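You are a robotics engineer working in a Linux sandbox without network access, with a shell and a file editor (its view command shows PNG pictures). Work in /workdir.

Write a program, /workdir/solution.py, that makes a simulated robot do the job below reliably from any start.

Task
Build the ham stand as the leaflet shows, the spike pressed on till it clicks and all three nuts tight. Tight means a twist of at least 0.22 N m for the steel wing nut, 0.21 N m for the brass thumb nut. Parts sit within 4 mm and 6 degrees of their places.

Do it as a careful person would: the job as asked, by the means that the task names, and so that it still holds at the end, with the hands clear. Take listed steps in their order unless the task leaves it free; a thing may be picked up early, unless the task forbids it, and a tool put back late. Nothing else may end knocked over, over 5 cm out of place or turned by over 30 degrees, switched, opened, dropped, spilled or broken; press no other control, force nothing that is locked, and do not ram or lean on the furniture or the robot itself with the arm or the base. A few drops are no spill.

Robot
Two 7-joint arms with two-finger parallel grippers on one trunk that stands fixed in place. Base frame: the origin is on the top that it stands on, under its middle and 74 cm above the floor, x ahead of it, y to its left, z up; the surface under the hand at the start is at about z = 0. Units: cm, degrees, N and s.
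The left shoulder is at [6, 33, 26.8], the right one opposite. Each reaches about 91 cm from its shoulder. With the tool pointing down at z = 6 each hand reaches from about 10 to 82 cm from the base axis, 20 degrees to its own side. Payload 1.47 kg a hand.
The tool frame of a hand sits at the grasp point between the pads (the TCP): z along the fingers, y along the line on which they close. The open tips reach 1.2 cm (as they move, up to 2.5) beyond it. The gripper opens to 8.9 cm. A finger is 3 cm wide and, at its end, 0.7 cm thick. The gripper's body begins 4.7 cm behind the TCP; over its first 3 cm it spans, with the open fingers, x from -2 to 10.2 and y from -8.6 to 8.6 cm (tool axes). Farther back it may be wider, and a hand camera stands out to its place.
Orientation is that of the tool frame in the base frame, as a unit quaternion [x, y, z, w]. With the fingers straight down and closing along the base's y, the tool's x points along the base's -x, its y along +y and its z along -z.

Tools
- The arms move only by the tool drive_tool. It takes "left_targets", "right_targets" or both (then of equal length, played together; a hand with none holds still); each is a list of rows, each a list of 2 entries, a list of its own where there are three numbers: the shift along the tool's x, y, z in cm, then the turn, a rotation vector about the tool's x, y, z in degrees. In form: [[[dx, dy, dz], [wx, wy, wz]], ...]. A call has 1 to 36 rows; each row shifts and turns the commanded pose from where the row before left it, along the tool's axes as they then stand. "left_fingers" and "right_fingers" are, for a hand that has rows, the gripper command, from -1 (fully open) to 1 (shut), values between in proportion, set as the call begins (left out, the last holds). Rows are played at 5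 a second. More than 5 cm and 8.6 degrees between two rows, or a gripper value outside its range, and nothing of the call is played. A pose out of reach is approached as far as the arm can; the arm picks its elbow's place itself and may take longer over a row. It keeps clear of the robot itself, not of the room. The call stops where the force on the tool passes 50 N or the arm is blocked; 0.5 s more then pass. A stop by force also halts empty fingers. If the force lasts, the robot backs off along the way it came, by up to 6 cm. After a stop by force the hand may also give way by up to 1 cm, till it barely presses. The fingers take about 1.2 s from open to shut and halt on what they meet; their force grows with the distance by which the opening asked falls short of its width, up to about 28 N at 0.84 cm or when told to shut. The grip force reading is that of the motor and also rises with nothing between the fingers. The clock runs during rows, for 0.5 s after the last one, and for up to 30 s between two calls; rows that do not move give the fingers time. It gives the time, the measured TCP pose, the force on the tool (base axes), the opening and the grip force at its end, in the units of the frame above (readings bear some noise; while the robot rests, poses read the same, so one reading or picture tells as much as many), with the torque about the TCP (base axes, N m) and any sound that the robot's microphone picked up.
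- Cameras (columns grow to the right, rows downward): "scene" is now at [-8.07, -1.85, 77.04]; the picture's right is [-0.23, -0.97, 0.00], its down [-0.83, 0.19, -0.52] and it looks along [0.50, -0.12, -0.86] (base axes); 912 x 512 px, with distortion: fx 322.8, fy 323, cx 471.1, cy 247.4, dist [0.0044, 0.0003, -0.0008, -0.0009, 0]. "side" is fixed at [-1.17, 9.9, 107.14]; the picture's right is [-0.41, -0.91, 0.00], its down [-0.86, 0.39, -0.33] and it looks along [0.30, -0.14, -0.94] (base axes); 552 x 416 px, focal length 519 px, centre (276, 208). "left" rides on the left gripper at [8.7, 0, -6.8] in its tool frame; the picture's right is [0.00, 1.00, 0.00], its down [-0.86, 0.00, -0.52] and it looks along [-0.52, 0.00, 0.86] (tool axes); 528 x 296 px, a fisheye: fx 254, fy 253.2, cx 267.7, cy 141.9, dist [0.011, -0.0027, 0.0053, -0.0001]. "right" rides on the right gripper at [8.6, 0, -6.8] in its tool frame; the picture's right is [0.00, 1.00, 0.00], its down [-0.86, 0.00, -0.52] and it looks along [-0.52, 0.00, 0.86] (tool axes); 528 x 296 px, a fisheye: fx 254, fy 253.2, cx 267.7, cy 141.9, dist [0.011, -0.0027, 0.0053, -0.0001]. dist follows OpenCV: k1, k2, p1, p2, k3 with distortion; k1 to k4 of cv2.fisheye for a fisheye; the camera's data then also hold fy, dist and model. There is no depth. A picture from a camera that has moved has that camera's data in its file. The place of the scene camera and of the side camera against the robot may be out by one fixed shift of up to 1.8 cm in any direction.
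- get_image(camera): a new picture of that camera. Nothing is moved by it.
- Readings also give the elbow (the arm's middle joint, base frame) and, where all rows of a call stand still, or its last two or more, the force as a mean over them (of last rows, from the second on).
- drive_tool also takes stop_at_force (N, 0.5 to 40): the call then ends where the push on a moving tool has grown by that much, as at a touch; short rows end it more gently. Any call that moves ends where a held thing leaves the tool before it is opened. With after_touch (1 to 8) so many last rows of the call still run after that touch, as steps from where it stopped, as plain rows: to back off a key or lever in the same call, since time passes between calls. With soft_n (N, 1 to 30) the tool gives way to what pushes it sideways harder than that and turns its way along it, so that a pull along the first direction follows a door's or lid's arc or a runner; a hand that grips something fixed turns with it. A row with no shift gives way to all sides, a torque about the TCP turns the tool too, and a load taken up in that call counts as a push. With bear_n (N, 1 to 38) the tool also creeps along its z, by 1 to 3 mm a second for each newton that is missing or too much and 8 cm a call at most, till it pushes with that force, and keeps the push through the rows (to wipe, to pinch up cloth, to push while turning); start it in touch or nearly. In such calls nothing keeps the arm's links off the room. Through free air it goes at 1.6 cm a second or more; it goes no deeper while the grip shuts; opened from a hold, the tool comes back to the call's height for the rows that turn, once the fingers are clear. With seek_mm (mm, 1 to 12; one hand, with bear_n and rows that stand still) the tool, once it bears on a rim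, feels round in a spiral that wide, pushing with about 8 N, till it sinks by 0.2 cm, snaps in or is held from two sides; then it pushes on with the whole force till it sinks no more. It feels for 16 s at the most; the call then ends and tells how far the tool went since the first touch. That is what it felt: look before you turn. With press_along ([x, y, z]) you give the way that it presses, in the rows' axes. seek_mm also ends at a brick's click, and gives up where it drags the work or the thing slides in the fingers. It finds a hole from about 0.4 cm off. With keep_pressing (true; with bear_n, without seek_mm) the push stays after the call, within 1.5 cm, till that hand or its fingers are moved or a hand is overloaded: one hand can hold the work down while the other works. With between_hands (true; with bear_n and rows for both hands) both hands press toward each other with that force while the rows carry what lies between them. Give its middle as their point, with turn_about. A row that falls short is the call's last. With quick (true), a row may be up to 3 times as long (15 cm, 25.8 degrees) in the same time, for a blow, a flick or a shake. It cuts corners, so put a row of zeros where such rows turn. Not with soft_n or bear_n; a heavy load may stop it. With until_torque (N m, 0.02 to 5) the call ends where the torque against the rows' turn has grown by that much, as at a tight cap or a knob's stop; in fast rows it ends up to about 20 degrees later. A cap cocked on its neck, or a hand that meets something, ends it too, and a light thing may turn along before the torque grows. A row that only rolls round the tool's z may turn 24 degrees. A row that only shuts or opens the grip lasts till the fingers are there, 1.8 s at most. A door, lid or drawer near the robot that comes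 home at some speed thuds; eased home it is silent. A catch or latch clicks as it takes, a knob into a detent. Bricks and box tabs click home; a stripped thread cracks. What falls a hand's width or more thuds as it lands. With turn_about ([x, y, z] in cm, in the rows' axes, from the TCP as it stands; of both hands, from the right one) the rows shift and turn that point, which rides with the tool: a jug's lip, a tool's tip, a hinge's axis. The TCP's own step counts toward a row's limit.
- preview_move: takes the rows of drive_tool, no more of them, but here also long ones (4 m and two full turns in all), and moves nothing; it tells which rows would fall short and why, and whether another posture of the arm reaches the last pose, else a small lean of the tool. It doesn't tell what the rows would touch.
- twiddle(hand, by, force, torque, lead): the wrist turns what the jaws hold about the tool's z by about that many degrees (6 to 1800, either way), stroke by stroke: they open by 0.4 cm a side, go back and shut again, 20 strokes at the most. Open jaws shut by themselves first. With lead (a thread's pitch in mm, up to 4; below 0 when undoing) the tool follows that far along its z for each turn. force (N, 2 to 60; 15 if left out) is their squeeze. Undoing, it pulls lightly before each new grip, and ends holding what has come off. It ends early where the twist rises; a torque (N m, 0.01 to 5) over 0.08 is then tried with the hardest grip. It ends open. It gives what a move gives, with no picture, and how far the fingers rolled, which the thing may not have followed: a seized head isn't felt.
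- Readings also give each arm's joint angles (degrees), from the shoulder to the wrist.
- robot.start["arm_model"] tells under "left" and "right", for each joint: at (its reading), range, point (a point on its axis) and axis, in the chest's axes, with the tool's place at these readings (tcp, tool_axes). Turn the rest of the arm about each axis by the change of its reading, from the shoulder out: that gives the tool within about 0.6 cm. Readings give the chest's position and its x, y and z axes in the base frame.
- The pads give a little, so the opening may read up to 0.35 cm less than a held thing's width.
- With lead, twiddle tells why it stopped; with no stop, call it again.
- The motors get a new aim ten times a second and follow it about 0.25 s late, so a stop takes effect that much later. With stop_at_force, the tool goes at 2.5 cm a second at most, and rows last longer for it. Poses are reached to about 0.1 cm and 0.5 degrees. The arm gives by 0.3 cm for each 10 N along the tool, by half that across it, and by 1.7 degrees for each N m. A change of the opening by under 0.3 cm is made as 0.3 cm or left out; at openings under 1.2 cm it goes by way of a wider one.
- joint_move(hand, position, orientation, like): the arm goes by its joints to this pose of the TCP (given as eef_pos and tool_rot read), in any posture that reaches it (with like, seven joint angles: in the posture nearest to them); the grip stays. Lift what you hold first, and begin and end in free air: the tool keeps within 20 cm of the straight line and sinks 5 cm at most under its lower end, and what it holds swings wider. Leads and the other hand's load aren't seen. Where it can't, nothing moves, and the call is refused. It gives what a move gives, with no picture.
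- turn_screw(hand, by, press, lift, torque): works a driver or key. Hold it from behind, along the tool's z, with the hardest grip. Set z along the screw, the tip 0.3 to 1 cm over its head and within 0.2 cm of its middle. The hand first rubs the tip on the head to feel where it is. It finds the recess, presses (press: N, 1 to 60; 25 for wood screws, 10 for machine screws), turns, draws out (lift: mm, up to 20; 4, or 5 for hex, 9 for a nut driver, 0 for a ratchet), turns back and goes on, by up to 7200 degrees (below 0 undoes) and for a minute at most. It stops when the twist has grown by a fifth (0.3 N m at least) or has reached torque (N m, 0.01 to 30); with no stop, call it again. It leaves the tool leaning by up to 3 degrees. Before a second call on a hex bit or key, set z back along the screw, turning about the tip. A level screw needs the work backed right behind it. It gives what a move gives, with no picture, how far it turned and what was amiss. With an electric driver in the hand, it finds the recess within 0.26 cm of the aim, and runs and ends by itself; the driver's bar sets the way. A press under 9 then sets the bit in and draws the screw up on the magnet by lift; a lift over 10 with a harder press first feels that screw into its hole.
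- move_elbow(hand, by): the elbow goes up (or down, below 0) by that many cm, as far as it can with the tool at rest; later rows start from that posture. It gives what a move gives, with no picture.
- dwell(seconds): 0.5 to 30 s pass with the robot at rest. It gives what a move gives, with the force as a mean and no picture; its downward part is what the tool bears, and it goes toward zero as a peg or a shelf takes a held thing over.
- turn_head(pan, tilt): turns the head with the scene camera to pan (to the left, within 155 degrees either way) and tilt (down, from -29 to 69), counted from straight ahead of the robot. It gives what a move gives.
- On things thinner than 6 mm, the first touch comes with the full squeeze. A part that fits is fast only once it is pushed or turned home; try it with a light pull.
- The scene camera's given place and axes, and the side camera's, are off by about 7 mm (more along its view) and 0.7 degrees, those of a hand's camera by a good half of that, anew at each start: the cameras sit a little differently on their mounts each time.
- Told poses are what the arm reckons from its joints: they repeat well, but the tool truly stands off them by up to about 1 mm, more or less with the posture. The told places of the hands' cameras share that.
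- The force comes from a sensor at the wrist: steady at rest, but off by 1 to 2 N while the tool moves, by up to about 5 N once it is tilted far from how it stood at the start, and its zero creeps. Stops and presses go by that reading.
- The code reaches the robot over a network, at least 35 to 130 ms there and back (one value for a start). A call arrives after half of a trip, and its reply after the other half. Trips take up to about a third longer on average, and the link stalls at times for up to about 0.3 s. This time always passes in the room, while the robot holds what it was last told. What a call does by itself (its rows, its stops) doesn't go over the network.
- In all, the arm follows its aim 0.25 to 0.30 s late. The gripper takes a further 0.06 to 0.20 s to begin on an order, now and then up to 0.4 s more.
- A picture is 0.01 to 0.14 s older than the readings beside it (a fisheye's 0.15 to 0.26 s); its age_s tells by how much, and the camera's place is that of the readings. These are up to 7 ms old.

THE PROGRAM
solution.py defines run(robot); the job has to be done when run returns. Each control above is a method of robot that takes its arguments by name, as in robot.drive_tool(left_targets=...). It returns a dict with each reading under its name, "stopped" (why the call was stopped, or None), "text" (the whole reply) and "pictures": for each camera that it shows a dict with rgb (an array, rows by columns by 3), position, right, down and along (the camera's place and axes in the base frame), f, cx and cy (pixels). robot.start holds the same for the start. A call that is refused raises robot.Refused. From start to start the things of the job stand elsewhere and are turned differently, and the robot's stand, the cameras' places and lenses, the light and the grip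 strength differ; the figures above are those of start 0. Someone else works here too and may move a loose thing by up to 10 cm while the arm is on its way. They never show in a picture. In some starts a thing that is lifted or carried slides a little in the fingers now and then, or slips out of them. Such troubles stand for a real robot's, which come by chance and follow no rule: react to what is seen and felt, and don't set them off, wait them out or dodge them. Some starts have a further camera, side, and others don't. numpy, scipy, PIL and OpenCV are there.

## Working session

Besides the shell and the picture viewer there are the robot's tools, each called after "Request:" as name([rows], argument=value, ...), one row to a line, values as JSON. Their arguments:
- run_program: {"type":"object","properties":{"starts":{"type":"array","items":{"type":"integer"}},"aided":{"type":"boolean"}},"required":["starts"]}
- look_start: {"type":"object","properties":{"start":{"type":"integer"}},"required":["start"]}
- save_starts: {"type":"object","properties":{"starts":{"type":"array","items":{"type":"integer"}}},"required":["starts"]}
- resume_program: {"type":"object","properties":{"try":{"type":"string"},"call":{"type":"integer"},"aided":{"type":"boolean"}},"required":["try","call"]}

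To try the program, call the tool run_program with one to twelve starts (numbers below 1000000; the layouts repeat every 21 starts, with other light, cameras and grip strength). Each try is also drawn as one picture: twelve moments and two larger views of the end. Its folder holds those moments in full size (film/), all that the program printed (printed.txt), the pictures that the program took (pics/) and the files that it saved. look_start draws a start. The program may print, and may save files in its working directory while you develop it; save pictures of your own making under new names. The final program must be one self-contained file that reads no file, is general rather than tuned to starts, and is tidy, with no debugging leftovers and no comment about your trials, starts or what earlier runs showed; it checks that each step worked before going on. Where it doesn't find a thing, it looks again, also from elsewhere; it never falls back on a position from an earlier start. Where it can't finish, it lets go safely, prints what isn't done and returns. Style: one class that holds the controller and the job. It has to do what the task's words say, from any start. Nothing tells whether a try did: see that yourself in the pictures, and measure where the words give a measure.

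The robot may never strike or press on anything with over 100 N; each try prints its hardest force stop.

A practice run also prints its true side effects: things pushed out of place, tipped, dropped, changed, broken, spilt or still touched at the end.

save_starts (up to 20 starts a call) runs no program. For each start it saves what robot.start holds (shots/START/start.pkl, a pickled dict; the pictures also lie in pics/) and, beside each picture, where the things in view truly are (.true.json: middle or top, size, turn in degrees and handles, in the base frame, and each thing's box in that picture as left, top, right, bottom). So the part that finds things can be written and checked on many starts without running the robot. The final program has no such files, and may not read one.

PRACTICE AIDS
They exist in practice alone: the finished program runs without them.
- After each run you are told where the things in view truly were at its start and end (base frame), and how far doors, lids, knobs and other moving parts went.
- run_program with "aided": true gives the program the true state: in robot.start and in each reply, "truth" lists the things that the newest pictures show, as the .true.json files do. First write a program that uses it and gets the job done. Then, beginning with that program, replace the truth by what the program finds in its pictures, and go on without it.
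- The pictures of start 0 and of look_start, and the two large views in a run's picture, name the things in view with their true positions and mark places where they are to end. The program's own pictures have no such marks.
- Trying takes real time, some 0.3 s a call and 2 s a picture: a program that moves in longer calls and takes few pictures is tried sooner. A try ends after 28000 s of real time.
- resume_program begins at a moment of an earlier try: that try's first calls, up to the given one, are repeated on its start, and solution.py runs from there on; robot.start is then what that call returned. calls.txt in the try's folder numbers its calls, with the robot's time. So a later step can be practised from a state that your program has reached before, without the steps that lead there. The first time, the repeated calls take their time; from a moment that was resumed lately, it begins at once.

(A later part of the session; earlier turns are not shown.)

```bash
cd /workdir; cat src/e_vision.py
```

```text
    # -------------------------------------------------------------------- seeing

    def look(self, hand):
        """Takes a picture with this hand's camera, and notes where the robot then stands."""
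        if not self.settled:
            self.rest()
        lens = self.robot.get_image(camera=hand)["pictures"][hand]
        axes = Rotation.from_matrix(np.c_[lens["right"], lens["down"], lens["along"]]).as_matrix()
        screens, balls = [], [TRUNK_BALLS]
        for side in HANDS:
            arm, load = self.arms[side], self.load(side)
            grip = self.hand_shape(self.width(side), fingers if side == hand else gripper)
            screens += [(None, grip, self.tool(side))]
            screens += [(load, load.shape, self.tool(side) @ load.grip)] if load else []
            shown = arm.link < (6 if side == hand else 8)
            balls.append(np.c_[self.balls(side, self.joints(side))[0], arm.radii + 1][shown])
        return Record(hand=hand, tool=self.tool(hand), told=pose(lens["position"], axes), lens=lens,
                      image=lens["rgb"], maps=material_maps(lens["rgb"]),
                      screens=screens, balls=np.vstack(balls), shades=[])

    def eye(self, view):
        return view.told @ self.mounts[view.hand]

    def project(self, view, points):
        eye = self.eye(view)
        return pixels(view.lens, (points - eye[:3, 3]) @ eye[:3, :3])

    def behind_robot(self, view, points, but=None, margin=0.15):
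        eye = self.eye(view)[:3, 3]
        rays, centres = points - eye, view.balls[:, :3] - eye
        lengths, along = (rays ** 2).sum(axis=1, keepdims=True), rays @ centres.T
        nearest = np.clip(along / lengths, 0, 1)
        hidden = (nearest ** 2 * lengths - 2 * nearest * along + (centres ** 2).sum(axis=1)
                  < view.balls[:, 3] ** 2).any(axis=1)
        for owner, model, at in view.screens:
            if owner is None or owner is not but:
                hidden |= self.before(view, model, at, points, margin) < 1
        return hidden

    def before(self, view, model, at, points, margin):
        """How much of the camera's way to each point lies before a model at this pose."""
        local = carry(inverse(at), np.vstack([self.eye(view)[:3, 3], points]))
        return free_shares(model, local[0], local[1:], margin)

    def known(self, but):
        return [thing for thing in self.obstacles([but]) if thing.sure]

    def in_sight(self, view, points, but=None):
        """Which points the picture shows, given the robot and all things but this one."""
        places = self.project(view, points) - (view.lens["cx"], view.lens["cy"])
        seen = (np.abs(places) < np.array(view.image.shape[1::-1]) / 2 - 14).all(axis=1)
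        seen &= np.linalg.norm(places, axis=1) < 1.05 * view.lens["f"]
        seen &= ~self.behind_robot(view, points, but)
        for thing in self.known(but):
            seen &= self.before(view, thing.shape, thing.pose, points, 0.06) == 1
        return seen

    def open_edges(self, view, thing, at):
        """The points on a thing's edges that a picture would show, were the thing there."""
        model = thing.shape
        eye = carry(inverse(at), self.eye(view)[None, :3, 3])[0]
        facing = (model.normals * unit(eye - model.points)[:, None]).sum(axis=2)
        chosen = np.flatnonzero((facing.max(axis=1) > 0.02)
                                & (model.sharp | (facing.min(axis=1) < 0.02)))
        chosen = chosen[~shadowed(model, eye, model.points[chosen], -0.02)]
        return chosen[self.in_sight(view, carry(at, model.points[chosen]), thing)]

    def edge_misses(self, view, thing, at, chosen, window):
        """Per edge point: its place, pixels missed, their change per cm moved, and clearness."""
        points = carry(at, thing.shape.points[chosen])
        places = self.project(view, points)
        slopes = (self.project(view, points[:, None] + 0.01 * np.eye(3)) - places[:, None]) / 0.01
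        along = unit(np.einsum("ni,nij->nj", thing.shape.tangents[chosen] @ at[:3, :3].T, slopes))
        across = along[:, ::-1] * (-1, 1)
        misses, clearness = nearest_edges(view.image, places, across, window)
        return points, misses, np.einsum("nij,nj->ni", slopes, across), clearness

    def fit(self, thing, at, views, spread, windows=(4, 3, 2, 2, 1.5), axes=np.eye(3), mount=False):
        """Moves a thing's model until its edges lie on those in the pictures.

        Spread is how far, along and about the axes, it may well be off. With mount, the camera's
        seat on the hand is fitted too. Gives the pose and the share of the edges that were found.
        """
        hand = views[0].hand
        spread = np.r_[spread[:3], np.radians(spread[3:]), MOUNT_SPREAD if mount else [1e-6] * 6,
                       np.repeat([0.025 if mount or view.hand in self.calibrated else 0.6
                                  for view in views], 3)]
        total, found = np.zeros(len(spread)), 0.0
        for window in windows:
            pivot = carry(at, thing.shape.middle[None])[0]
            rows, misses, clearness = [], [], []
            for k, view in enumerate(views):
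                chosen = self.open_edges(view, thing, at)
                if not len(chosen):
                    continue
                jitter, eye = slice(12 + 3 * k, 15 + 3 * k), self.eye(view)
                points, missed, slopes, clear = self.edge_misses(
                    view, thing, pose(total[jitter]) @ at, chosen, window)
                row = np.zeros((len(chosen), len(spread)))
                row[:, :12] = np.c_[slopes @ axes, np.cross(points - pivot, slopes) @ axes,
                                    -slopes @ eye[:3, :3],
                                    -np.cross(points - eye[:3, 3], slopes) @ eye[:3, :3]]
                row[:, jitter] = slopes
                rows.append(row), misses.append(missed), clearness.append(clear)
            if not rows:
                return at, 0.0
            rows, misses, clearness = map(np.concatenate, (rows, misses, clearness))
            step = np.zeros(len(spread))
            for k in range(8):
                left = misses - rows @ step
                weights = clearness / (1 + (left / (window * max(0.2, 0.8 - 0.2 * k))) ** 2) / 0.4
                step = np.linalg.solve((rows.T * weights) @ rows + np.diag(spread ** -2),
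                                       (rows.T * weights) @ misses - total / spread ** 2)
            total += step
            at = nudged(pose(pivot), np.r_[axes @ step[:3], axes @ step[3:6]]) @ pose(-pivot) @ at
            self.mounts[hand] = self.mounts[hand] @ nudged(np.eye(4), step[6:12] * mount)
            found = np.mean(np.minimum(2 * clearness, 1) * (np.abs(misses - rows @ step) < 0.8))
        return at, found

    def outline(self, view, kind, at):
        """Points that have to show a part's colour, and points just beside it that must not."""
        model = kind.shape
        eye = carry(inverse(at), self.eye(view)[None, :3, 3])[0]
        rays = unit(model.skin - eye)
        slant = (rays * model.facing).sum(axis=1)
        shown = (slant < -0.15) & ~shadowed(model, eye, model.skin, -0.03)
        if kind.colour == "steel":  # it is bright only where it mirrors what is above the table
            shown &= (rays - 2 * slant[:, None] * model.facing) @ at[2, :3] > 0.15
        margin = max(0.3, 2.5 * np.linalg.norm(eye - model.middle) / view.lens["f"])
        some = slice(None, None, len(model.points) // 150 + 1)
        aside = margin * unit(np.cross(model.points[some] - eye, model.tangents[some]))
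        beside = np.vstack([model.points[some] + aside, model.points[some] - aside])
        beside = beside[~shadowed(model, eye, 3 * beside - 2 * eye, 0.6 * margin)]
        return carry(at, model.skin[shown]), carry(at, beside)

    def likeness(self, thing, at, view):
        """How well a picture shows the thing at this pose, and what share of it could be seen."""
        inside, beside = self.outline(view, thing.kind, at)
        seen = self.in_sight(view, inside, thing)
        if not seen.any():
            return 0.0, 0.0
        on, off = (sample(view.maps[thing.kind.colour], self.project(view, points)[None])[0] / 255
                   for points in (inside, beside))
        return on[seen].mean() - (off * self.in_sight(view, beside, thing)).mean(), seen.mean()

    def ground(self, view):
        """Points at table height behind every third pixel."""
        height, width = view.image.shape[:2]
        eye = self.eye(view)
        rays = sight_lines(view.lens, np.dstack(np.meshgrid(np.arange(1, width, 3),
                                                            np.arange(1, height, 3))))
        rays = rays @ eye[:3, :3].T
        return eye[:3, 3] + rays * eye[2, 3] / np.maximum(-rays[..., 2:], 0.1)

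    def layer(self, view, colour, but=None):
        """Per pixel: the colour where it tells of an unknown thing, where that is, and the depth."""
        ground = self.ground(view)
        points = ground.reshape(-1, 3)
        if not view.shades:
            view.shades.append((None, self.behind_robot(view, points, margin=0.4)))
        blind, free = view.shades[0][1] | (self.inland(points) < 1.5), np.ones(len(points))
        for thing in self.known(but):
            shade = next((shade for at, shade in view.shades if at is thing.pose), None)
            if shade is None:
                shade = [self.before(view, model, thing.pose, points,
                                     1.5 if thing.kind is LEAFLET else 0.3)
                         for model in (thing.shape, thing.shape.odd)]
                view.shades.append((thing.pose, shade))
            free = np.minimum(free, shade[0])
            alike = thing.kind.colour == colour or "pale" in (thing.kind.colour, colour)
            blind |= (shade[0] < 1) & (alike | (shade[1] == shade[0]))
        depth = free * np.linalg.norm(points - self.eye(view)[:3, 3], axis=1)
        telling, depth = (cv2.resize(values.reshape(ground.shape[:2]).astype(np.float32),
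                                     view.image.shape[1::-1]) for values in (~blind, depth))
        return np.dstack([view.maps[colour] * telling / 255, telling, depth])

    def evidence(self, view, layer, points):
        """For a table of points: the colour that a layer shows there, and whether it can tell."""
        shown = sample(layer, self.project(view, points))
        nearer = np.linalg.norm(points - self.eye(view)[:3, 3], axis=2) < shown[..., 2] + 0.3
        return shown[..., :2] * nearer[..., None]

    def likely_spots(self, radius, layers, area, heights):
        """The places in an area (corner, corner) where the layers agree on a patch of this size."""
        step = np.clip(radius / 4.5, 0.2, 2)
        xs, ys = np.meshgrid(*[np.arange(low, high, step) for low, high in zip(*area)])
        heats = []
        for height in heights:
            grid = np.dstack(np.broadcast_arrays(xs, ys, height))
            sums = sum(self.evidence(view, layer, grid) for view, layer in layers)
            heats.append(cv2.GaussianBlur(sums[..., 0] / (sums[..., 1] + 0.7) * (self.inland(grid) > 1),
                                          (0, 0), radius / step / 3))
        heat = np.max(heats, axis=0)
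        peaks = (heat == cv2.dilate(heat, np.ones((9, 9)))) & (heat > max(0.015, heat.max() / 6))
        spots = np.dstack([xs, ys, np.array(heights)[np.argmax(heats, axis=0)]])
        return spots[peaks][np.argsort(-heat[peaks])[:8]]

    def coverage(self, kind, poses, layers):
        """For each pose of a part: how far the layers show its colour on it and not beside it."""
        aspects, sums = kind.aspects, np.zeros((2, 2, len(poses)))
        points, centres = carry(poses, aspects.points), poses @ pose(kind.shape.middle)
        for view, layer in layers:
            towards = unit(self.eye(view)[:3, 3] - centres[:, :3, 3])
            local = np.einsum("ni,nij->nj", towards, centres[:, :3, :3])
            way = (local @ ALL_ROUND.T).argmax(axis=1)
            shown = np.clip(local @ aspects.facing, 0, 1) * aspects.shown[way]
            if kind.colour == "steel":
                shown *= 2 * shown * (centres[:, 2, :3] @ aspects.facing) - towards[:, 2:] > 0.15
            parts = np.split(self.evidence(view, layer, points), [shown.shape[1]], axis=1)
            for total, mask, part in zip(sums, (shown, aspects.clear[way]), parts):
                total += np.einsum("ni,nij->jn", mask, part) / (mask.sum(axis=1) + 0.3)
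        on, beside = sums[:, 0] / (sums[:, 1] + 0.3)
        return on - beside

    def scattered(self, kind, poses, freedom, distance, angle):
        """Poses moved at random along the axes that are free, and turned about the part's middle."""
        steps = self.chance.normal(size=poses.shape[:-2] + (6,)) * freedom * np.repeat(
            (distance * max(kind.shape.radius / 3, 0.8), angle), 3)
        return nudged(poses @ pose(kind.shape.middle), steps) @ pose(-kind.shape.middle)

    def best_poses(self, kind, layers, poses, freedom):
        """Scatters a part's pose ever more finely round the best ones; gives the best unlike few."""
        measure = pose(kind.shape.middle) * (1, 1, 1, 1 / kind.shape.radius)
        for count, distance, angle, keep in ((2000, 1, 2, 40), (1000, 0.4, 0.3, 16),
                                             (500, 0.2, 0.15, 8), (300, 0.08, 0.06, 4)):
            trials = np.vstack([poses, self.scattered(kind, np.resize(poses, (count, 4, 4)),
                                                      freedom, distance, angle)])
            scores = np.concatenate([self.coverage(kind, some, layers)
                                     for some in np.array_split(trials, count // 250)])
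            order = np.argsort(-scores)[:400]
            trials, poses = trials[order[scores[order] > max(0.1, scores.max() / 2)]], []
            while len(trials) and len(poses) < keep:
                poses.append(trials[0])
                unlike = (trials[:, None] - trials[0] @ kind.symmetries) @ measure
                trials = trials[np.linalg.norm(unlike, axis=(2, 3)).min(axis=1) > 0.6]
            if not poses:
                break
        return poses

    def rated(self, thing, at, layers, spread):
        """Fits a thing to pictures; gives how well they then show it there, and the pose."""
        windows = [window for window in (20, 15, 11, 8, 6, 4) if window < thing.shape.radius]
        at, edges = self.fit(thing, at, [view for view, _ in layers], spread, windows + [3, 2, 2])
        colour = self.coverage(thing.kind, at[None], layers)[0]
        return np.sqrt(max(colour, 0) * edges), at

    def credit(self, thing, at):
        """How likely a thing is to lie so: not inside anything, and hardly afloat."""
        others = [other for other in self.known(thing) if other.host is not thing]
        height = self.height(thing.shape, at)
        if height < -0.4 or any(overlap(thing.shape, at, other) > 0.15 for other in others):
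            return 0
        return 1 if min(height, self.room(thing.shape, at[None], others, 1)[0]) < 0.45 else 0.75

    def matches(self, thing, layers, starts, freedom, spread):
        """Merits and poses of a thing round the starts; a middling best is tried from near by."""
        found = [self.rated(thing, at, layers, spread)
                 for at in self.best_poses(thing.kind, layers, starts, freedom)]
        for _ in range(8):
            merit, at = max(found, key=lambda match: match[0], default=(0, None))
            if 0.35 < merit < 0.7:
                at = self.scattered(thing.kind, at, freedom, 0.3, 0.1)
                found.append(self.rated(thing, at, layers, spread))
        return found

    def best_layers(self, layers, spot, radius):
        """The few layers that show the surroundings of a spot most freely and closely."""
        around = spot + circle(radius, 0, sides=8)
        return sorted(layers, key=lambda pair: -self.evidence(*pair, around[None])[..., 1].mean()
                      / np.linalg.norm(self.eye(pair[0])[:3, 3] - spot))[:4]

    def sightings(self, thing, views, area, top):
        """What the pictures show that could be this thing: merits and poses.

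        It is sought as it is laid out or, with a top, lying in any way up to that height.
        """
        kind, found = thing.kind, []
        rests = kind.rests[:None if top else kind.laid]
        layers = [(view, self.layer(view, kind.colour, thing)) for view in views]
        skins = [carry(rest, kind.shape.skin)[kind.shape.facing @ rest[2, :3] > -0.3, 2] for rest in rests]
        heights = {round(skin.max() if kind.colour == "steel" else skin.mean(), 1) for skin in skins}
        heights = [*heights, *np.arange(2.5, top, 1.3)]
        for spot in self.likely_spots(kind.shape.radius, layers, area, heights):
            best = self.best_layers(layers, spot, kind.shape.radius / 2)
            found += self.matches(thing, best, shift(*spot[:2]) @ rests, (1, 1, 0, 0, 0, 1), RESTING)
            if top:
                found += [(0.9 * merit, at) for merit, at in self.matches(
                    thing, best, pose(spot - kind.shape.middle)[None], 1, ANYHOW)]
        if top and kind is SPIKE:
            found += self.standing_spikes(thing, layers, area)
        found = [(merit * self.credit(thing, at), at) for merit, at in found if merit > 0.25]
        return [(merit, squared(kind, at)) for merit, at in found if merit > 0.25]

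    def standing_spikes(self, spike, layers, area):
        """Sightings of the spike on its base: it mirrors all that is round it but for its flat tip."""
        tip, found = shift(z=spike.shape.corners[:, 2].max()), []
        floors = np.array([0, 1.2, BOARD_TOP, BOARD_TOP + 0.4, BOARD_TOP + 1])
        for spot in self.likely_spots(0.4, layers, area, floors + tip[2, 3]):
            best = self.best_layers(layers, spot, 0.3)
            at, edges = self.fit(spike, pose(spot) @ inverse(tip), [view for view, _ in best], SEATED)
            shown = sum(self.evidence(*pair, carry(at @ tip, circle(0.14, 0)[None])).max(axis=1)[0]
                        for pair in best)
            found.append((edges * shown[0] / (shown[1] + 0.3), at))
        return found

    def find_table(self, views):
        """The table's top as the smallest rectangle round the blue that the pictures show."""
        self.table, points = Record(pose=np.eye(4), half=np.array([150, 150])), []
        for view in views:
            ground = self.ground(view)
            blue = cv2.erode(self.layer(view, "table")[..., 0], np.ones((7, 7)))[1::3, 1::3] > 0.7
            near = np.linalg.norm(ground - self.eye(view)[:3, 3], axis=2) < 85
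            points.append(ground[blue & near])
        middle, size, angle = cv2.minAreaRect(np.vstack(points)[:, :2].astype(np.float32))
        self.table = Record(pose=shift(*middle) @ turn(Z, angle), half=np.array(size) / 2)

    def inland(self, points):
        """How far points lie from the table's edge."""
        local = carry(inverse(self.table.pose), points)[..., :2]
        return (self.table.half - np.abs(local)).min(axis=-1).astype(np.float32)
```

```bash
cd /workdir; cat src/f_plan.py
```

```text
    # ------------------------------------------------------------------ planning

    def leans(self, tools, width):
        """The cost of these tool poses' lean; infinite where the hand would touch the table."""
        lean = tilt(-tools[..., :3, 2])
        good = lean < 76
        for opening in (width, gaping(width)):
            good[good] = self.height(self.hand_shape(opening), tools[good]) > 0.22
        return np.where(good, lean / 30, np.inf)

    def efforts(self, hand, thing, tools, width, rise, loaded, sweep=0):
        """What it costs to take or put a thing at these tool poses, and the postures to start from.

        The empty hand comes or goes along its fingers, the loaded one by way of the offset rise.
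        With sweep, the tool also rolls by that much either way.
        """
        things = self.obstacles([thing])
        fixed = [other for other in things if other.host or other is self.board]
        loose = [other for other in things if not (other.host or other is self.board)]
        wide, shut = self.hand_shape(gaping(width)), self.hand_shape(width)
        rolls = [tools @ turn(Z, angle) for angle in range(-sweep, sweep + 1, 45)]
        stages = [(shut, pose(rise * share) @ tools) for share in (0, 0.3, 0.6, 1)]
        stages += [(wide, poses) for poses in rolls + [tools @ shift(z=-by) for by in (2, 4, HOVER)]]
        stages += [(self.hand_shape(SWEEP), poses) for poses in rolls if sweep]
        sight = carry(tools, np.linspace(EYE, (0, 0, 0), 14))
        costs = np.zeros(len(tools))
        for other in things:
            local = carry(inverse(other.pose), sight)
            for body in (body for body in other.shape.solids if not body.odd):
                costs[(depth_in(body, local) > 0).any(axis=1)] = 5
        for model, poses in stages:
            rows = np.flatnonzero(np.isfinite(costs))
            room = self.room(model, poses[rows], loose, 1.6)
            clear = (room > 0.35) & (self.room(model, poses[rows], fixed, 0.3) > 0.22)
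            costs[rows] = np.where(clear, np.maximum(costs[rows], 2 * (1.6 - room)), np.inf)
        ends = [tools @ shift(z=-HOVER), pose(rise) @ tools][::-1 if loaded else 1]
        courses = np.stack([ends[0], tools, ends[1]] + (
            rolls[len(rolls) // 2::-1] + rolls[1:] if sweep else []), axis=1)
        rows, joints = np.flatnonzero(np.isfinite(costs)), np.zeros((len(tools), 7))
        joints[rows], strain = self.postures(hand, courses[rows], [thing])
        costs[rows] += strain
        return costs, joints

    def bars(self, hand, tools):
        """An infinite cost for tool poses like those at which this hand has failed."""
        costs = np.zeros(tools.shape[:-2])
        for side, barred in self.barred:
            unlike = np.linalg.norm((tools - barred) * (7, 7, 7, 0.3), axis=(-1, -2))
            costs[(unlike < 2) & (side == hand)] = np.inf
        return costs

    def cheapest(self, hand, thing, tools, costs, *work):
        """For each row of tool poses: the least cost, its column and the posture to start from."""
        wrists = tools[..., :3, 3] - 22 * tools[..., :3, 2]
        outward = wrists - self.arms[hand].shoulder
        stretch = np.linalg.norm(outward, axis=-1)
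        costs = np.where(stretch < 73, costs + self.bars(hand, tools), np.inf)
        guesses = (costs + np.clip(np.abs(stretch - 46) - 12, 0, None) / 6
                   + 3 * np.abs((unit(outward)[..., :2] * tools[..., :2, 2]).sum(axis=-1)))
        tried = np.isfinite(costs) & (guesses.argsort(axis=1).argsort(axis=1)
                                      < max(4, 480 // len(tools)))
        totals, joints = np.full(costs.shape, np.inf), np.zeros(costs.shape + (7,))
        totals[tried], joints[tried] = self.efforts(hand, thing, tools[tried], *work)
        best = np.arange(len(tools)), (totals + costs).argmin(axis=1)
        return (totals + costs)[best], best[1], joints[best]

    def pickups(self, hand, thing, grip, chosen):
        """For some holds of a grip: the cost of taking the thing so, the pose and the posture."""
        tools = grip.tools[chosen]
        if thing.hand or thing.pose is None:
            return np.full(len(tools), 0 if thing.hand in (hand, None) else np.inf), tools, tools
        picks = (thing.pose @ thing.kind.symmetries) @ tools[:, None]
        free = self.room(self.hand_shape(gaping(grip.width)), thing.pose @ tools, [thing], 0.4) > 0.3
        costs = np.where(free[:, None], self.leans(picks, grip.width), np.inf)
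        costs, column, starts = self.cheapest(hand, thing, picks, costs, grip.width, LIFT * Z, False)
        return costs, picks[np.arange(len(tools)), column], starts

    def plan(self, thing, frames, frame_costs, stances, rise=LIFT * Z, plumb=False):
        """The best hand and hold to take a thing to a frame; None if there is no way.

        The frames differ only in place and heading. A stance is a cost and a pose in such a frame.
        A plumb hold has the tool's z on the thing's own.
        """
        best, kind = Record(cost=np.inf), thing.kind
        grips = kind.grips[:1 if plumb else None]
        if thing.hand:
            grips = [Record(tools=inverse(thing.grip)[None], costs=np.zeros(1),
                            width=thing.plan.width)]
        for grip in grips:
            askew = (np.abs(grip.tools[:, :2, 2:]) > (0.06, 0.3)).any(axis=(1, 2))
            taking = np.where(plumb & askew, np.inf, 0)
            if thing.pose is not None and not thing.hand:
                taking += self.leans((thing.pose @ kind.symmetries) @ grip.tools[:, None],
                                     grip.width).min(axis=1)
            able, own = np.isfinite(taking), np.full((len(stances), len(taking)), np.inf)
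            for row, (cost, stance) in zip(own, stances):
                row[able] = cost + grip.costs[able] + self.leans(
                    frames[0] @ stance @ grip.tools[able], grip.width)
            own[own > np.sort(own, axis=0)[:2].max(axis=0)] = np.inf
            guesses = (own + taking).ravel()
            order = np.argsort(guesses)[:np.isfinite(guesses).sum()]
            for batch in np.split(order, [12, 36, 84, 180, 372, 756, 1200, 1700]):
                if not len(batch) or guesses[batch[0]] + frame_costs.min() + 0.7 > best.cost:
                    break
                stance, hold = np.divmod(batch, len(grip.tools))
                goals = frames @ np.array([stances[k][1] for k in stance])[:, None]
                for hand in HANDS:
                    costs, picks, starts = self.pickups(hand, thing, grip, hold)
                    costs, frame, ends = self.cheapest(
                        hand, thing, goals @ grip.tools[hold][:, None],
                        (costs + own[stance, hold])[:, None] + frame_costs,
                        grip.width, rise, True, 90 * (plumb and kind.pitch > 0))
                    k = costs.argmin()
                    if costs[k] < best.cost:
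                        best = Record(cost=costs[k], hand=hand, start=starts[k], pick=picks[k],
                                      end=ends[k], goal=goals[k, frame[k]], frame=frames[frame[k]],
                                      tool=grip.tools[hold[k]], width=grip.width, failed=False)
        return best if np.isfinite(best.cost) else None

    def plan_seating(self, thing, seat):
        """A way to put a thing into its seat; some come in from aside, to see or pass the upright."""
        kind = thing.kind
        turns = SPACER.symmetries if kind.pitch else kind.symmetries
        rise = seat[:3, :3] @ (3 * (kind in (BRACE, SADDLE, BAR)), 0, kind.entry + 2.5)
        return self.plan(thing, seat @ turns, np.zeros(len(turns)), [(0, np.eye(4))], rise,
                         kind.pitch > 0 or kind is SPIKE)

    def free_spots(self, thing):
        """Places where there is room for a thing on the table, and their costs."""
        radius = min(thing.shape.radius, 8 + 5 * (thing.pose[2, 2] < 0.9))
        spots = np.array([(x, y, 0) for x in range(14, 62, 4) for y in range(-60, 61, 4)], float)
        room = self.room(shape([lathe([(radius, 0), (radius, 9)], sides=8)], spacing=0.6),
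                         np.array([pose(spot) for spot in spots]), self.obstacles([thing]), 9)
        good = (room > 2.5) & (self.inland(spots) > radius + 8)
        costs = (9 - room) / 3 + np.linalg.norm(spots - thing.pose[:3, 3], axis=1) / 40
        return spots[good], costs[good]

    def onward_costs(self, thing, seat, frames):
        """For each frame, what it would cost to pick a thing up from there for its seat."""
        with supposed(thing, pose=None, hand=None):
            onward = self.plan_seating(thing, seat)
            if not onward:
                return 0
            picks = (frames[:, None] @ thing.kind.symmetries[:2]) @ onward.tool
            return np.minimum(self.cheapest(onward.hand, thing, picks, np.zeros(picks.shape[:2]),
                                            onward.width, LIFT * Z, False)[0], 15)

    def makeshift(self, thing):
        """A stance in which a thing goes down as it lies, or as it hangs in an upright hand."""
        if not thing.hand:
            return 4, on_table(thing.shape, thing.pose)
        at = on_table(thing.shape, DOWN @ thing.grip)
        tips = (at @ inverse(thing.grip))[2, 3] - fingertip(1.8)
        return 8, shift(z=max(0.3 - tips, 0)) @ at

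    def plan_staging(self, thing, seat):
        """A way to put a thing down upright for a hand to take it to its seat, or a step to that.

        Frames cost more each time that they have been thought of or used, so that none is clung to.
        """
        spots, costs = self.free_spots(thing)
        frames = np.array([pose(spot) @ turn(Z, angle)
                           for spot in spots for angle in range(0, 360, 45)])
        costs = np.repeat(costs, 8) + sum(3 * alike(frames, frame) for frame in thing.staged)
        final = costs + self.onward_costs(thing, seat, frames)

        def raising():
            tipped = tilt(thing.pose[:3, 2]) > 25
            return self.plan(thing, frames, final, [stance[1:] for stance in thing.kind.stances
                                                    if stance[0] < 5 and (tipped or stance[1] < 0.1)])

        plan, lying, steps = raising(), tilt(thing.pose[:3, 2]), []
        better = [stance[1:] for stance in thing.kind.stances if 5 < stance[0] < lying - 15]
        same = [stance[1:] for stance in thing.kind.stances
                if abs(stance[0] - lying) < 15 and stance[1] < 0.1] + [self.makeshift(thing)]
        for stances in (better, same):
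            for _ in range(4 if stances else 0):
                step = None if plan else self.plan(thing, frames, costs, stances)
                if not step:
                    break
                with supposed(thing, pose=settled(thing.kind, step.goal), hand=None):
                    plan = raising() and step
                steps.append(step)
                costs = costs + 6 * alike(frames, step.frame)
        return plan or next(iter(steps), None)

    def plan_erecting(self, thing):
        """The best hand and hold to swing the lying upright up about its foot."""
        at = thing.pose @ turn(Z, 180 * (thing.pose[2, 0] < 0))
        arc = np.array([at @ FOOT @ turn(Z, -angle) @ inverse(FOOT) for angle in range(0, 91, 15)])
        best = Record(cost=np.inf)
        for grip in ROD_GRIPS:
            courses = arc @ grip.tools[:, None]
            costs = grip.costs + self.leans(courses, grip.width).max(axis=1)
            for tools in courses.swapaxes(0, 1):
                able = np.flatnonzero(np.isfinite(costs))
                costs[able[self.room(self.hand_shape(gaping(grip.width)), tools[able],
                                     self.obstacles([thing]), 0.6) < 0.5]] = np.inf
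            chosen = np.argsort(costs)[:min(np.isfinite(costs).sum(), 300)]
            courses = np.concatenate([courses[chosen, :1] @ shift(z=-HOVER), courses[chosen],
                                      courses[chosen, -1:] @ shift(z=-HOVER)], axis=1)
            for hand in HANDS if len(chosen) else ():
                joints, strain = self.postures(hand, courses, [thing])
                totals = costs[chosen] + strain + self.bars(hand, courses[:, 1])
                k = totals.argmin()
                if totals[k] < best.cost:
                    best = Record(cost=totals[k], hand=hand, start=joints[k], pick=courses[k, 1],
                                  goal=arc[-1], tool=grip.tools[chosen[k]], width=grip.width,
                                  failed=False)
        return best if np.isfinite(best.cost) else None

    def plan_dragging(self, thing):
        """The best way to draw a thing into the open, with shut fingertips bearing on its top."""
        weight = carry(thing.pose, np.array([thing.kind.weight]))[0]
        eye, below = carry(inverse(thing.pose), weight + np.outer((30, -1), Z))
        top = weight + Z * (29.8 - 31 * free_shares(thing.shape, eye, below[None], 0.2)[0])
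        tools = np.array([[pose(top) @ turn(Z, heading) @ turn(Y, lean) @ DOWN @ turn(Z, roll)
                           @ shift(z=-fingertip(0)) for lean in (0, 15, 30, 45)
                           for heading in range(0, 360, 45 if lean else 360)
                           for roll in range(0, 360, 30)]])
        floor = pose((*weight[:2], self.height(thing.shape, thing.pose)))
        halo = shape([lathe([(thing.shape.radius + 4, z) for z in (0.5, 1.2)], sides=12)])
        ways = circle(DRAG, 0, sides=16)
        crowding = [sum(20 * overlap(halo, pose(way) @ floor, other)
                        + 60 * overlap(thing.shape, pose(way / 2 + Z / 5) @ thing.pose, other)
                        for other in self.obstacles([thing]))
                    - sum(min(np.linalg.norm((weight + way - foot)[:2]), 18)
                          for foot in [0, *(arm.shoulder for arm in self.arms.values())])
                    - min(self.inland((weight + way)[None])[0], 10) for way in ways]
        best = Record(cost=np.inf)
        for k in np.argsort(crowding)[:5]:
            for hand in HANDS:
                costs, column, starts = self.cheapest(
                    hand, thing, tools, self.leans(tools, 0) + crowding[k], 0, ways[k], False)
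                if costs[0] < best.cost:
                    best = Record(cost=costs[0], hand=hand, start=starts[0],
                                  pick=tools[0, column[0]], way=ways[k])
        return best if np.isfinite(best.cost) else None
```

```bash
cd /workdir; cat src/g_track.py
```

```text
    # ------------------------------------------------------------- keeping track

    def note(self, thing, at):
        """Notes where a thing is; what sits on it goes along."""
        thing.pose = at
        for other in self.things:
            if other.host is thing:
                self.note(other, at @ other.seat)

    def lose(self, thing, why):
        """Marks a thing as one to look for, and breaks off what is being done."""
        thing.sure = False
        if thing.kind is not UPRIGHT or not thing.done:
            thing.host = None
        raise RuntimeError(f"the {thing.kind.name} {why}")

    def hidden(self, thing, at, view):
        return len(self.open_edges(view, thing, at)) < 20

    def confirm(self, thing, view, spread):
        """Fits a thing to a picture near its noted pose; false if it is seen not to be there."""
        if self.hidden(thing, thing.pose, view):
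            return True
        if thing.kind.round and abs(thing.pose[2, 2]) > 0.9:
            spread = (*spread[:5], 0.1)
        trials = [self.fit(thing, thing.pose @ turn(Z, angle), [view], spread, (8, 6, 4, 3, 2, 1.5))
                  for angle in (0, *thing.kind.alike)]
        if max(edges for _, edges in trials) < 0.8 and thing is not self.board:
            trials += [self.fit(thing, pose(offset) @ thing.pose, [view], spread, (5, 3, 2, 1.5))
                       for radius in (0.4, 0.9) for offset in circle(radius, 0, sides=7)]
        at, edges = max(trials, key=lambda found: found[1]
                        + 0.4 * self.likeness(thing, found[0], view)[0])
        self.debug("confirm", thing.kind.name, f"{edges:.2f}", np.array(self.likeness(thing, at, view)), (at - thing.pose)[:3, 3], turn_between(thing.pose, at))  # DBG
        if edges < (0.25 if thing.kind is SPIKE else 0.42):
            return False
        self.note(thing, at)
        return True

    def check_host(self, host, view):
        """Measures anew where the board is, and with that the upright, if this is the host."""
        if not self.confirm(self.board, view, STANDING):
            self.lose(self.board, "is no longer where it was")
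        if host is not self.board:
            at, edges = self.fit(host, self.board.pose @ host.seat, [view], MORTISED)
            self.debug("upright", f"{edges:.2f}", (at - host.pose)[:3, 3], turn_between(host.pose, at))  # DBG
            self.note(host, at)

    def slipped(self, thing, view, at, pivot, slides, spread):
        """Fits a thing that may have slid down between the fingers or swung about a pivot there.

        Gives the share of its edges that were found, and its pose.
        """
        closing = view.tool[:3, 1]
        down = unit(closing * closing[2] - Z)
        axes = np.c_[np.cross(closing, down), closing, down]

        def trial(slide, swing):
            start = pose(slide * down + pivot) @ turn(closing, swing) @ pose(-pivot) @ at
            found, edges = self.fit(thing, start, [view], spread, (6, 4, 2, 1.5), axes)
            doubt = 0.1 * (abs((found - at)[:3, 3] @ down) > 0.17) + (swing != 0) * (
                0.1 + abs(swing) / 200)
            likeness = 0 if thing.kind is SPIKE else self.likeness(thing, found, view)[0]
            return edges + 0.4 * likeness - doubt, edges, found

        trials = [trial(slide, 0) for slide in slides]
        if max(edges for _, edges, _ in trials) < 0.75:
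            trials += [trial(slide, side * swing) for slide in slides[::2]
                       for swing in (6, 13, 22, 33, 46, 60) for side in (1, -1)]
        return max(trials, key=lambda found: found[0])[1:]

    def regauge(self, thing):
        """Measures how a held thing sits between the fingers."""
        view, width = self.look(thing.hand), self.width(thing.hand)
        anchor = view.tool @ thing.anchor
        if self.hidden(thing, anchor, view):
            return view
        pad = (view.tool @ shift(z=fingertip(width) - 0.7))[:3, 3]
        edges, at = self.slipped(thing, view, anchor, pad, np.arange(-0.6, 2.2, 0.3), SLID)
        distance, angle = gap_between(at, anchor)
        if edges > 0.4 and (distance > 0.2 or angle > 3):
            thing.anchor = inverse(view.tool) @ at
        else:
            at, edges = self.fit(thing, anchor, [view], HELD, axes=view.tool[:3, :3])
        thing.sure = edges > 0.33 and abs(width - thing.plan.width) < 0.4
        thing.grip = inverse(view.tool) @ at if thing.sure else thing.anchor
        self.debug("held", thing.kind.name, f"{edges:.2f}", (inverse(view.tool) @ (at - anchor))[:3, 3], turn_between(anchor, at))  # DBG
        return view

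    def check_seated(self, thing, view):
        """Makes sure that a thing that has been let go is in its seat; in doubt, from all round."""
        def sits(edges, at):
            self.debug("seated", thing.kind.name, f"{edges:.2f}", (at - thing.pose)[:3, 3], turn_between(thing.pose, at))  # DBG
            return edges > 0.4 and at[2, 3] < thing.pose[2, 3] + 0.3 and tilt(at[:3, 2]) < 4.5

        if self.hidden(thing, thing.pose, view):
            return
        middle = carry(thing.pose, thing.shape.middle[None])[0]
        edges, at = self.slipped(thing, view, thing.pose, middle, np.arange(0, -2.2, -0.35), SEATED)
        if not sits(edges, at):
            views = self.close_views(thing) + [view]
            at, edges = max((self.fit(thing, start, views, SEATED) for start in (thing.pose, at)),
                            key=lambda found: found[1])
            if not sits(edges, at):
                self.note(thing, at)
                self.lose(thing, "does not sit in its place")

    def views_from(self, hand, tools, most):
        """Pictures from up to so many of the tool poses, of those that the hand can well reach."""
        if not self.load(hand) and self.width(hand) < OPEN - 0.5:
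            self.set_opening(hand, OPEN)
        joints, costs = self.postures(hand, np.array(tools)[:, None])
        chosen = [k for k in np.flatnonzero(costs < 4)
                  if self.gaps(hand, joints[k, None])[3:].min() > 0][:most]
        views, postures = [], list(joints[chosen])
        while postures:
            postures.sort(key=lambda posture: np.abs(posture - self.joints(hand)).sum())
            with suppress(RuntimeError, self.robot.Refused):
                self.travel(hand, postures.pop(0))
                views.append(self.look(hand))
        return views

    def overview(self, hand, height):
        """Pictures of the table all round an arm, from above everything on it."""
        foot = self.arms[hand].shoulder * (1, 1, 0)
        tools = [pose(foot) @ turn(Z, heading) @ shift(reach, 0, height) @ turn(Z, 180)
                 @ turn(Y, EYE_TILT + lean) @ DOWN @ pose(-EYE)
                 for heading, reach, lean in ((-62, 34, -12), (-22, 58, 0), (0, 34, -12),
                                              (22, 58, 0), (62, 34, -12))]
        return self.views_from(hand, tools, len(tools))

    def nearest_hands(self, place):
        return sorted(HANDS, key=lambda hand: np.linalg.norm(self.arms[hand].shoulder - place)
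                      + 25 * bool(self.load(hand)))

    def calibrate(self, hand, earlier):
        """Finds how the camera sits on its hand, from pictures of the board from all round."""
        board = self.board
        near = carry(inverse(board.pose), self.arms[hand].shoulder[None])[0, 0]
        target = carry(board.pose, np.array([[np.clip(near / 3, -10, 10), 0, BOARD_TOP]]))[0]
        first = self.chance.uniform(0, 120)
        tools = [viewpoint(target, first + heading + 30 * k, lean, distance)
                 for k, (lean, distance) in enumerate([(10, 29), (31, 27), (45, 33), (25, 38)])
                 for heading in (0, 120, 240)]
        views = self.views_from(hand, tools, 6) + earlier
        spread, trials = (0.08, 0.08, 0.01, 0.05, 0.05, 0.2), []
        starts = [board.pose]
        if not self.calibrated:
            spread, starts = (1, 1, 0.01, 0.05, 0.05, 2), [board.pose, board.pose @ turn(Z, 180)]
        for at in starts:
            self.mounts[hand] = np.eye(4)
            for windows in ((14, 10, 7, 5, 3), (3, 2, 2, 1.5)):
                at, edges = self.fit(board, at, views, spread, windows, mount=True)
            trials.append((edges, at, self.mounts[hand]))
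        self.debug("calibrated", hand, len(views), [round(trial[0], 2) for trial in trials])  # DBG
        edges, at, self.mounts[hand] = max(trials, key=lambda trial: trial[0])
        if edges < 0.85:
            self.mounts[hand] = np.eye(4)
            self.lose(board, "is not where it seemed to be")
        if not self.calibrated:
            self.note(board, at)
        self.calibrated.add(hand)
        for view in views:
            view.shades.clear()
        return views

    def identify(self, things, views, least, area=TABLE_AREA, top=0):
        """Shares out what the pictures show among things; with this merit a sighting is sure."""
        kinds = {thing.kind.name: thing for thing in things}
        found = [(merit, name, at) for name, thing in kinds.items()
                 for merit, at in self.sightings(thing, views, area, top)]
        placed = []
        for merit, name, at in sorted(found, key=lambda sighting: -sighting[0]):
            thing = next((thing for thing in things if thing.kind.name == name), None)
            if thing and not any(overlap(thing.shape, at, other) > 0.15 for other in placed):
                self.debug("found", name, f"{merit:.2f}", carry(at, thing.shape.middle[None])[0], at[2, :3], self.height(thing.shape, at).round(1))  # DBG
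                things = [other for other in things if other is not thing]
                placed.append(thing)
                self.note(thing, at)
                thing.sure = merit > least

    def recheck(self, views):
        """Marks the loose things as missing that close pictures do not show where they were."""
        for thing in self.known(self.board):
            near = [view for view in views if gap_between(view.told, thing.pose)[0] < 55]
            if near and thing.kind.grips and not thing.host and thing.kind is not SPIKE:
                likeness, seen = np.transpose([self.likeness(thing, thing.pose, view) for view in near])
                thing.sure = seen.sum() < 1.5 or (likeness * seen).max() > 0.3
                if not thing.sure: self.debug("gone", thing.kind.name, likeness, seen)  # DBG

    def close_views(self, thing):
        """Some pictures, from different sides, of the place where a thing is thought to be."""
        place = carry(thing.pose, thing.shape.middle[None])[0]
        distance, views = 23 + 1.3 * thing.shape.radius, []
        first = self.chance.uniform(0, 120)
        tools = [viewpoint(place, first + heading + 60 * k, lean, distance + farther)
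                 for k, (lean, farther) in enumerate([(50, 0), (30, 0), (35, 4), (15, 8), (35, 16)])
                 for heading in (0, 120, 240)]
        for hand in self.nearest_hands(place):
            views += self.views_from(hand, tools, 4 - len(views)) if len(views) < 3 else []
        return views

    def inspect(self, thing, least):
        """Looks closely for a thing round the place where it is thought to be."""
        place, views = carry(thing.pose, thing.shape.middle[None])[0], self.close_views(thing)
        if views:
            self.recheck(views)
            near = [other for other in self.missing() if other.pose is not None
                    and np.linalg.norm((other.pose - thing.pose)[:2, 3]) < 15]
            self.identify(near, views, least, (place[:2] - 16, place[:2] + 16), max(place[2] + 4, 9))

    def missing(self):
        return [thing for thing in self.things if not (thing.sure or thing.hand)]

    def sort_out(self, views, least, top=0):
        """Looks for all that is missing, the large things first so that they explain their pixels."""
        for smallest in (4, 0):
            for steel in (False, True):
                self.identify([thing for thing in self.missing() if thing.shape.radius > smallest
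                               and (thing.kind.colour == "steel") == steel], views, least, top=top)

    def survey(self):
        """Finds the table and what is on it, and learns on the way how the cameras sit."""
        for hand in HANDS:
            self.lift(hand, max(40 - self.tool(hand)[2, 3], 0), 3.0)
        views, landmarks = {hand: [] for hand in HANDS}, self.things[:2]
        for height in (46, 41, 51):
            if not all(thing.sure for thing in landmarks):
                views = {hand: views[hand] + self.overview(hand, height) for hand in HANDS}
                self.find_table(sum(views.values(), []))
                for kind in (BOARD, LEAFLET, UPRIGHT):
                    self.identify([thing for thing in self.missing() if thing.kind is kind],
                                  sum(views.values(), []), 0.45)
        if any(thing.pose is None for thing in landmarks):
            raise RuntimeError("the board or the leaflet is not to be seen")
        for hand in self.nearest_hands(self.board.pose[:3, 3]):
            views[hand] = self.calibrate(hand, views[hand])
        self.board.sure = True
        self.sort_out(sum(views.values(), []), 0.55)
        return True

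    def search(self):
        """Finds again whatever is missing: near its last place, else anywhere on the table."""
        for thing in self.missing():
            if thing.pose is not None and not thing.sure:
                self.inspect(thing, 0.6)
        for height, least in ((42, 0.55), (48, 0.45)):
            if self.missing():
                views = [view for hand in HANDS for view in self.overview(hand, height)]
                self.recheck(views)
            for thing in sorted(self.missing(), key=lambda thing: -thing.shape.radius):
                found = sorted(self.sightings(thing, views, TABLE_AREA, 7), key=lambda match: match[0])
                for _ in range(3):
                    if found and not thing.sure:
                        at = found[-1][1]
                        found = [match for match in found if gap_between(match[1], at)[0] > 12]
                        self.note(thing, at)
                        self.inspect(thing, least)
```

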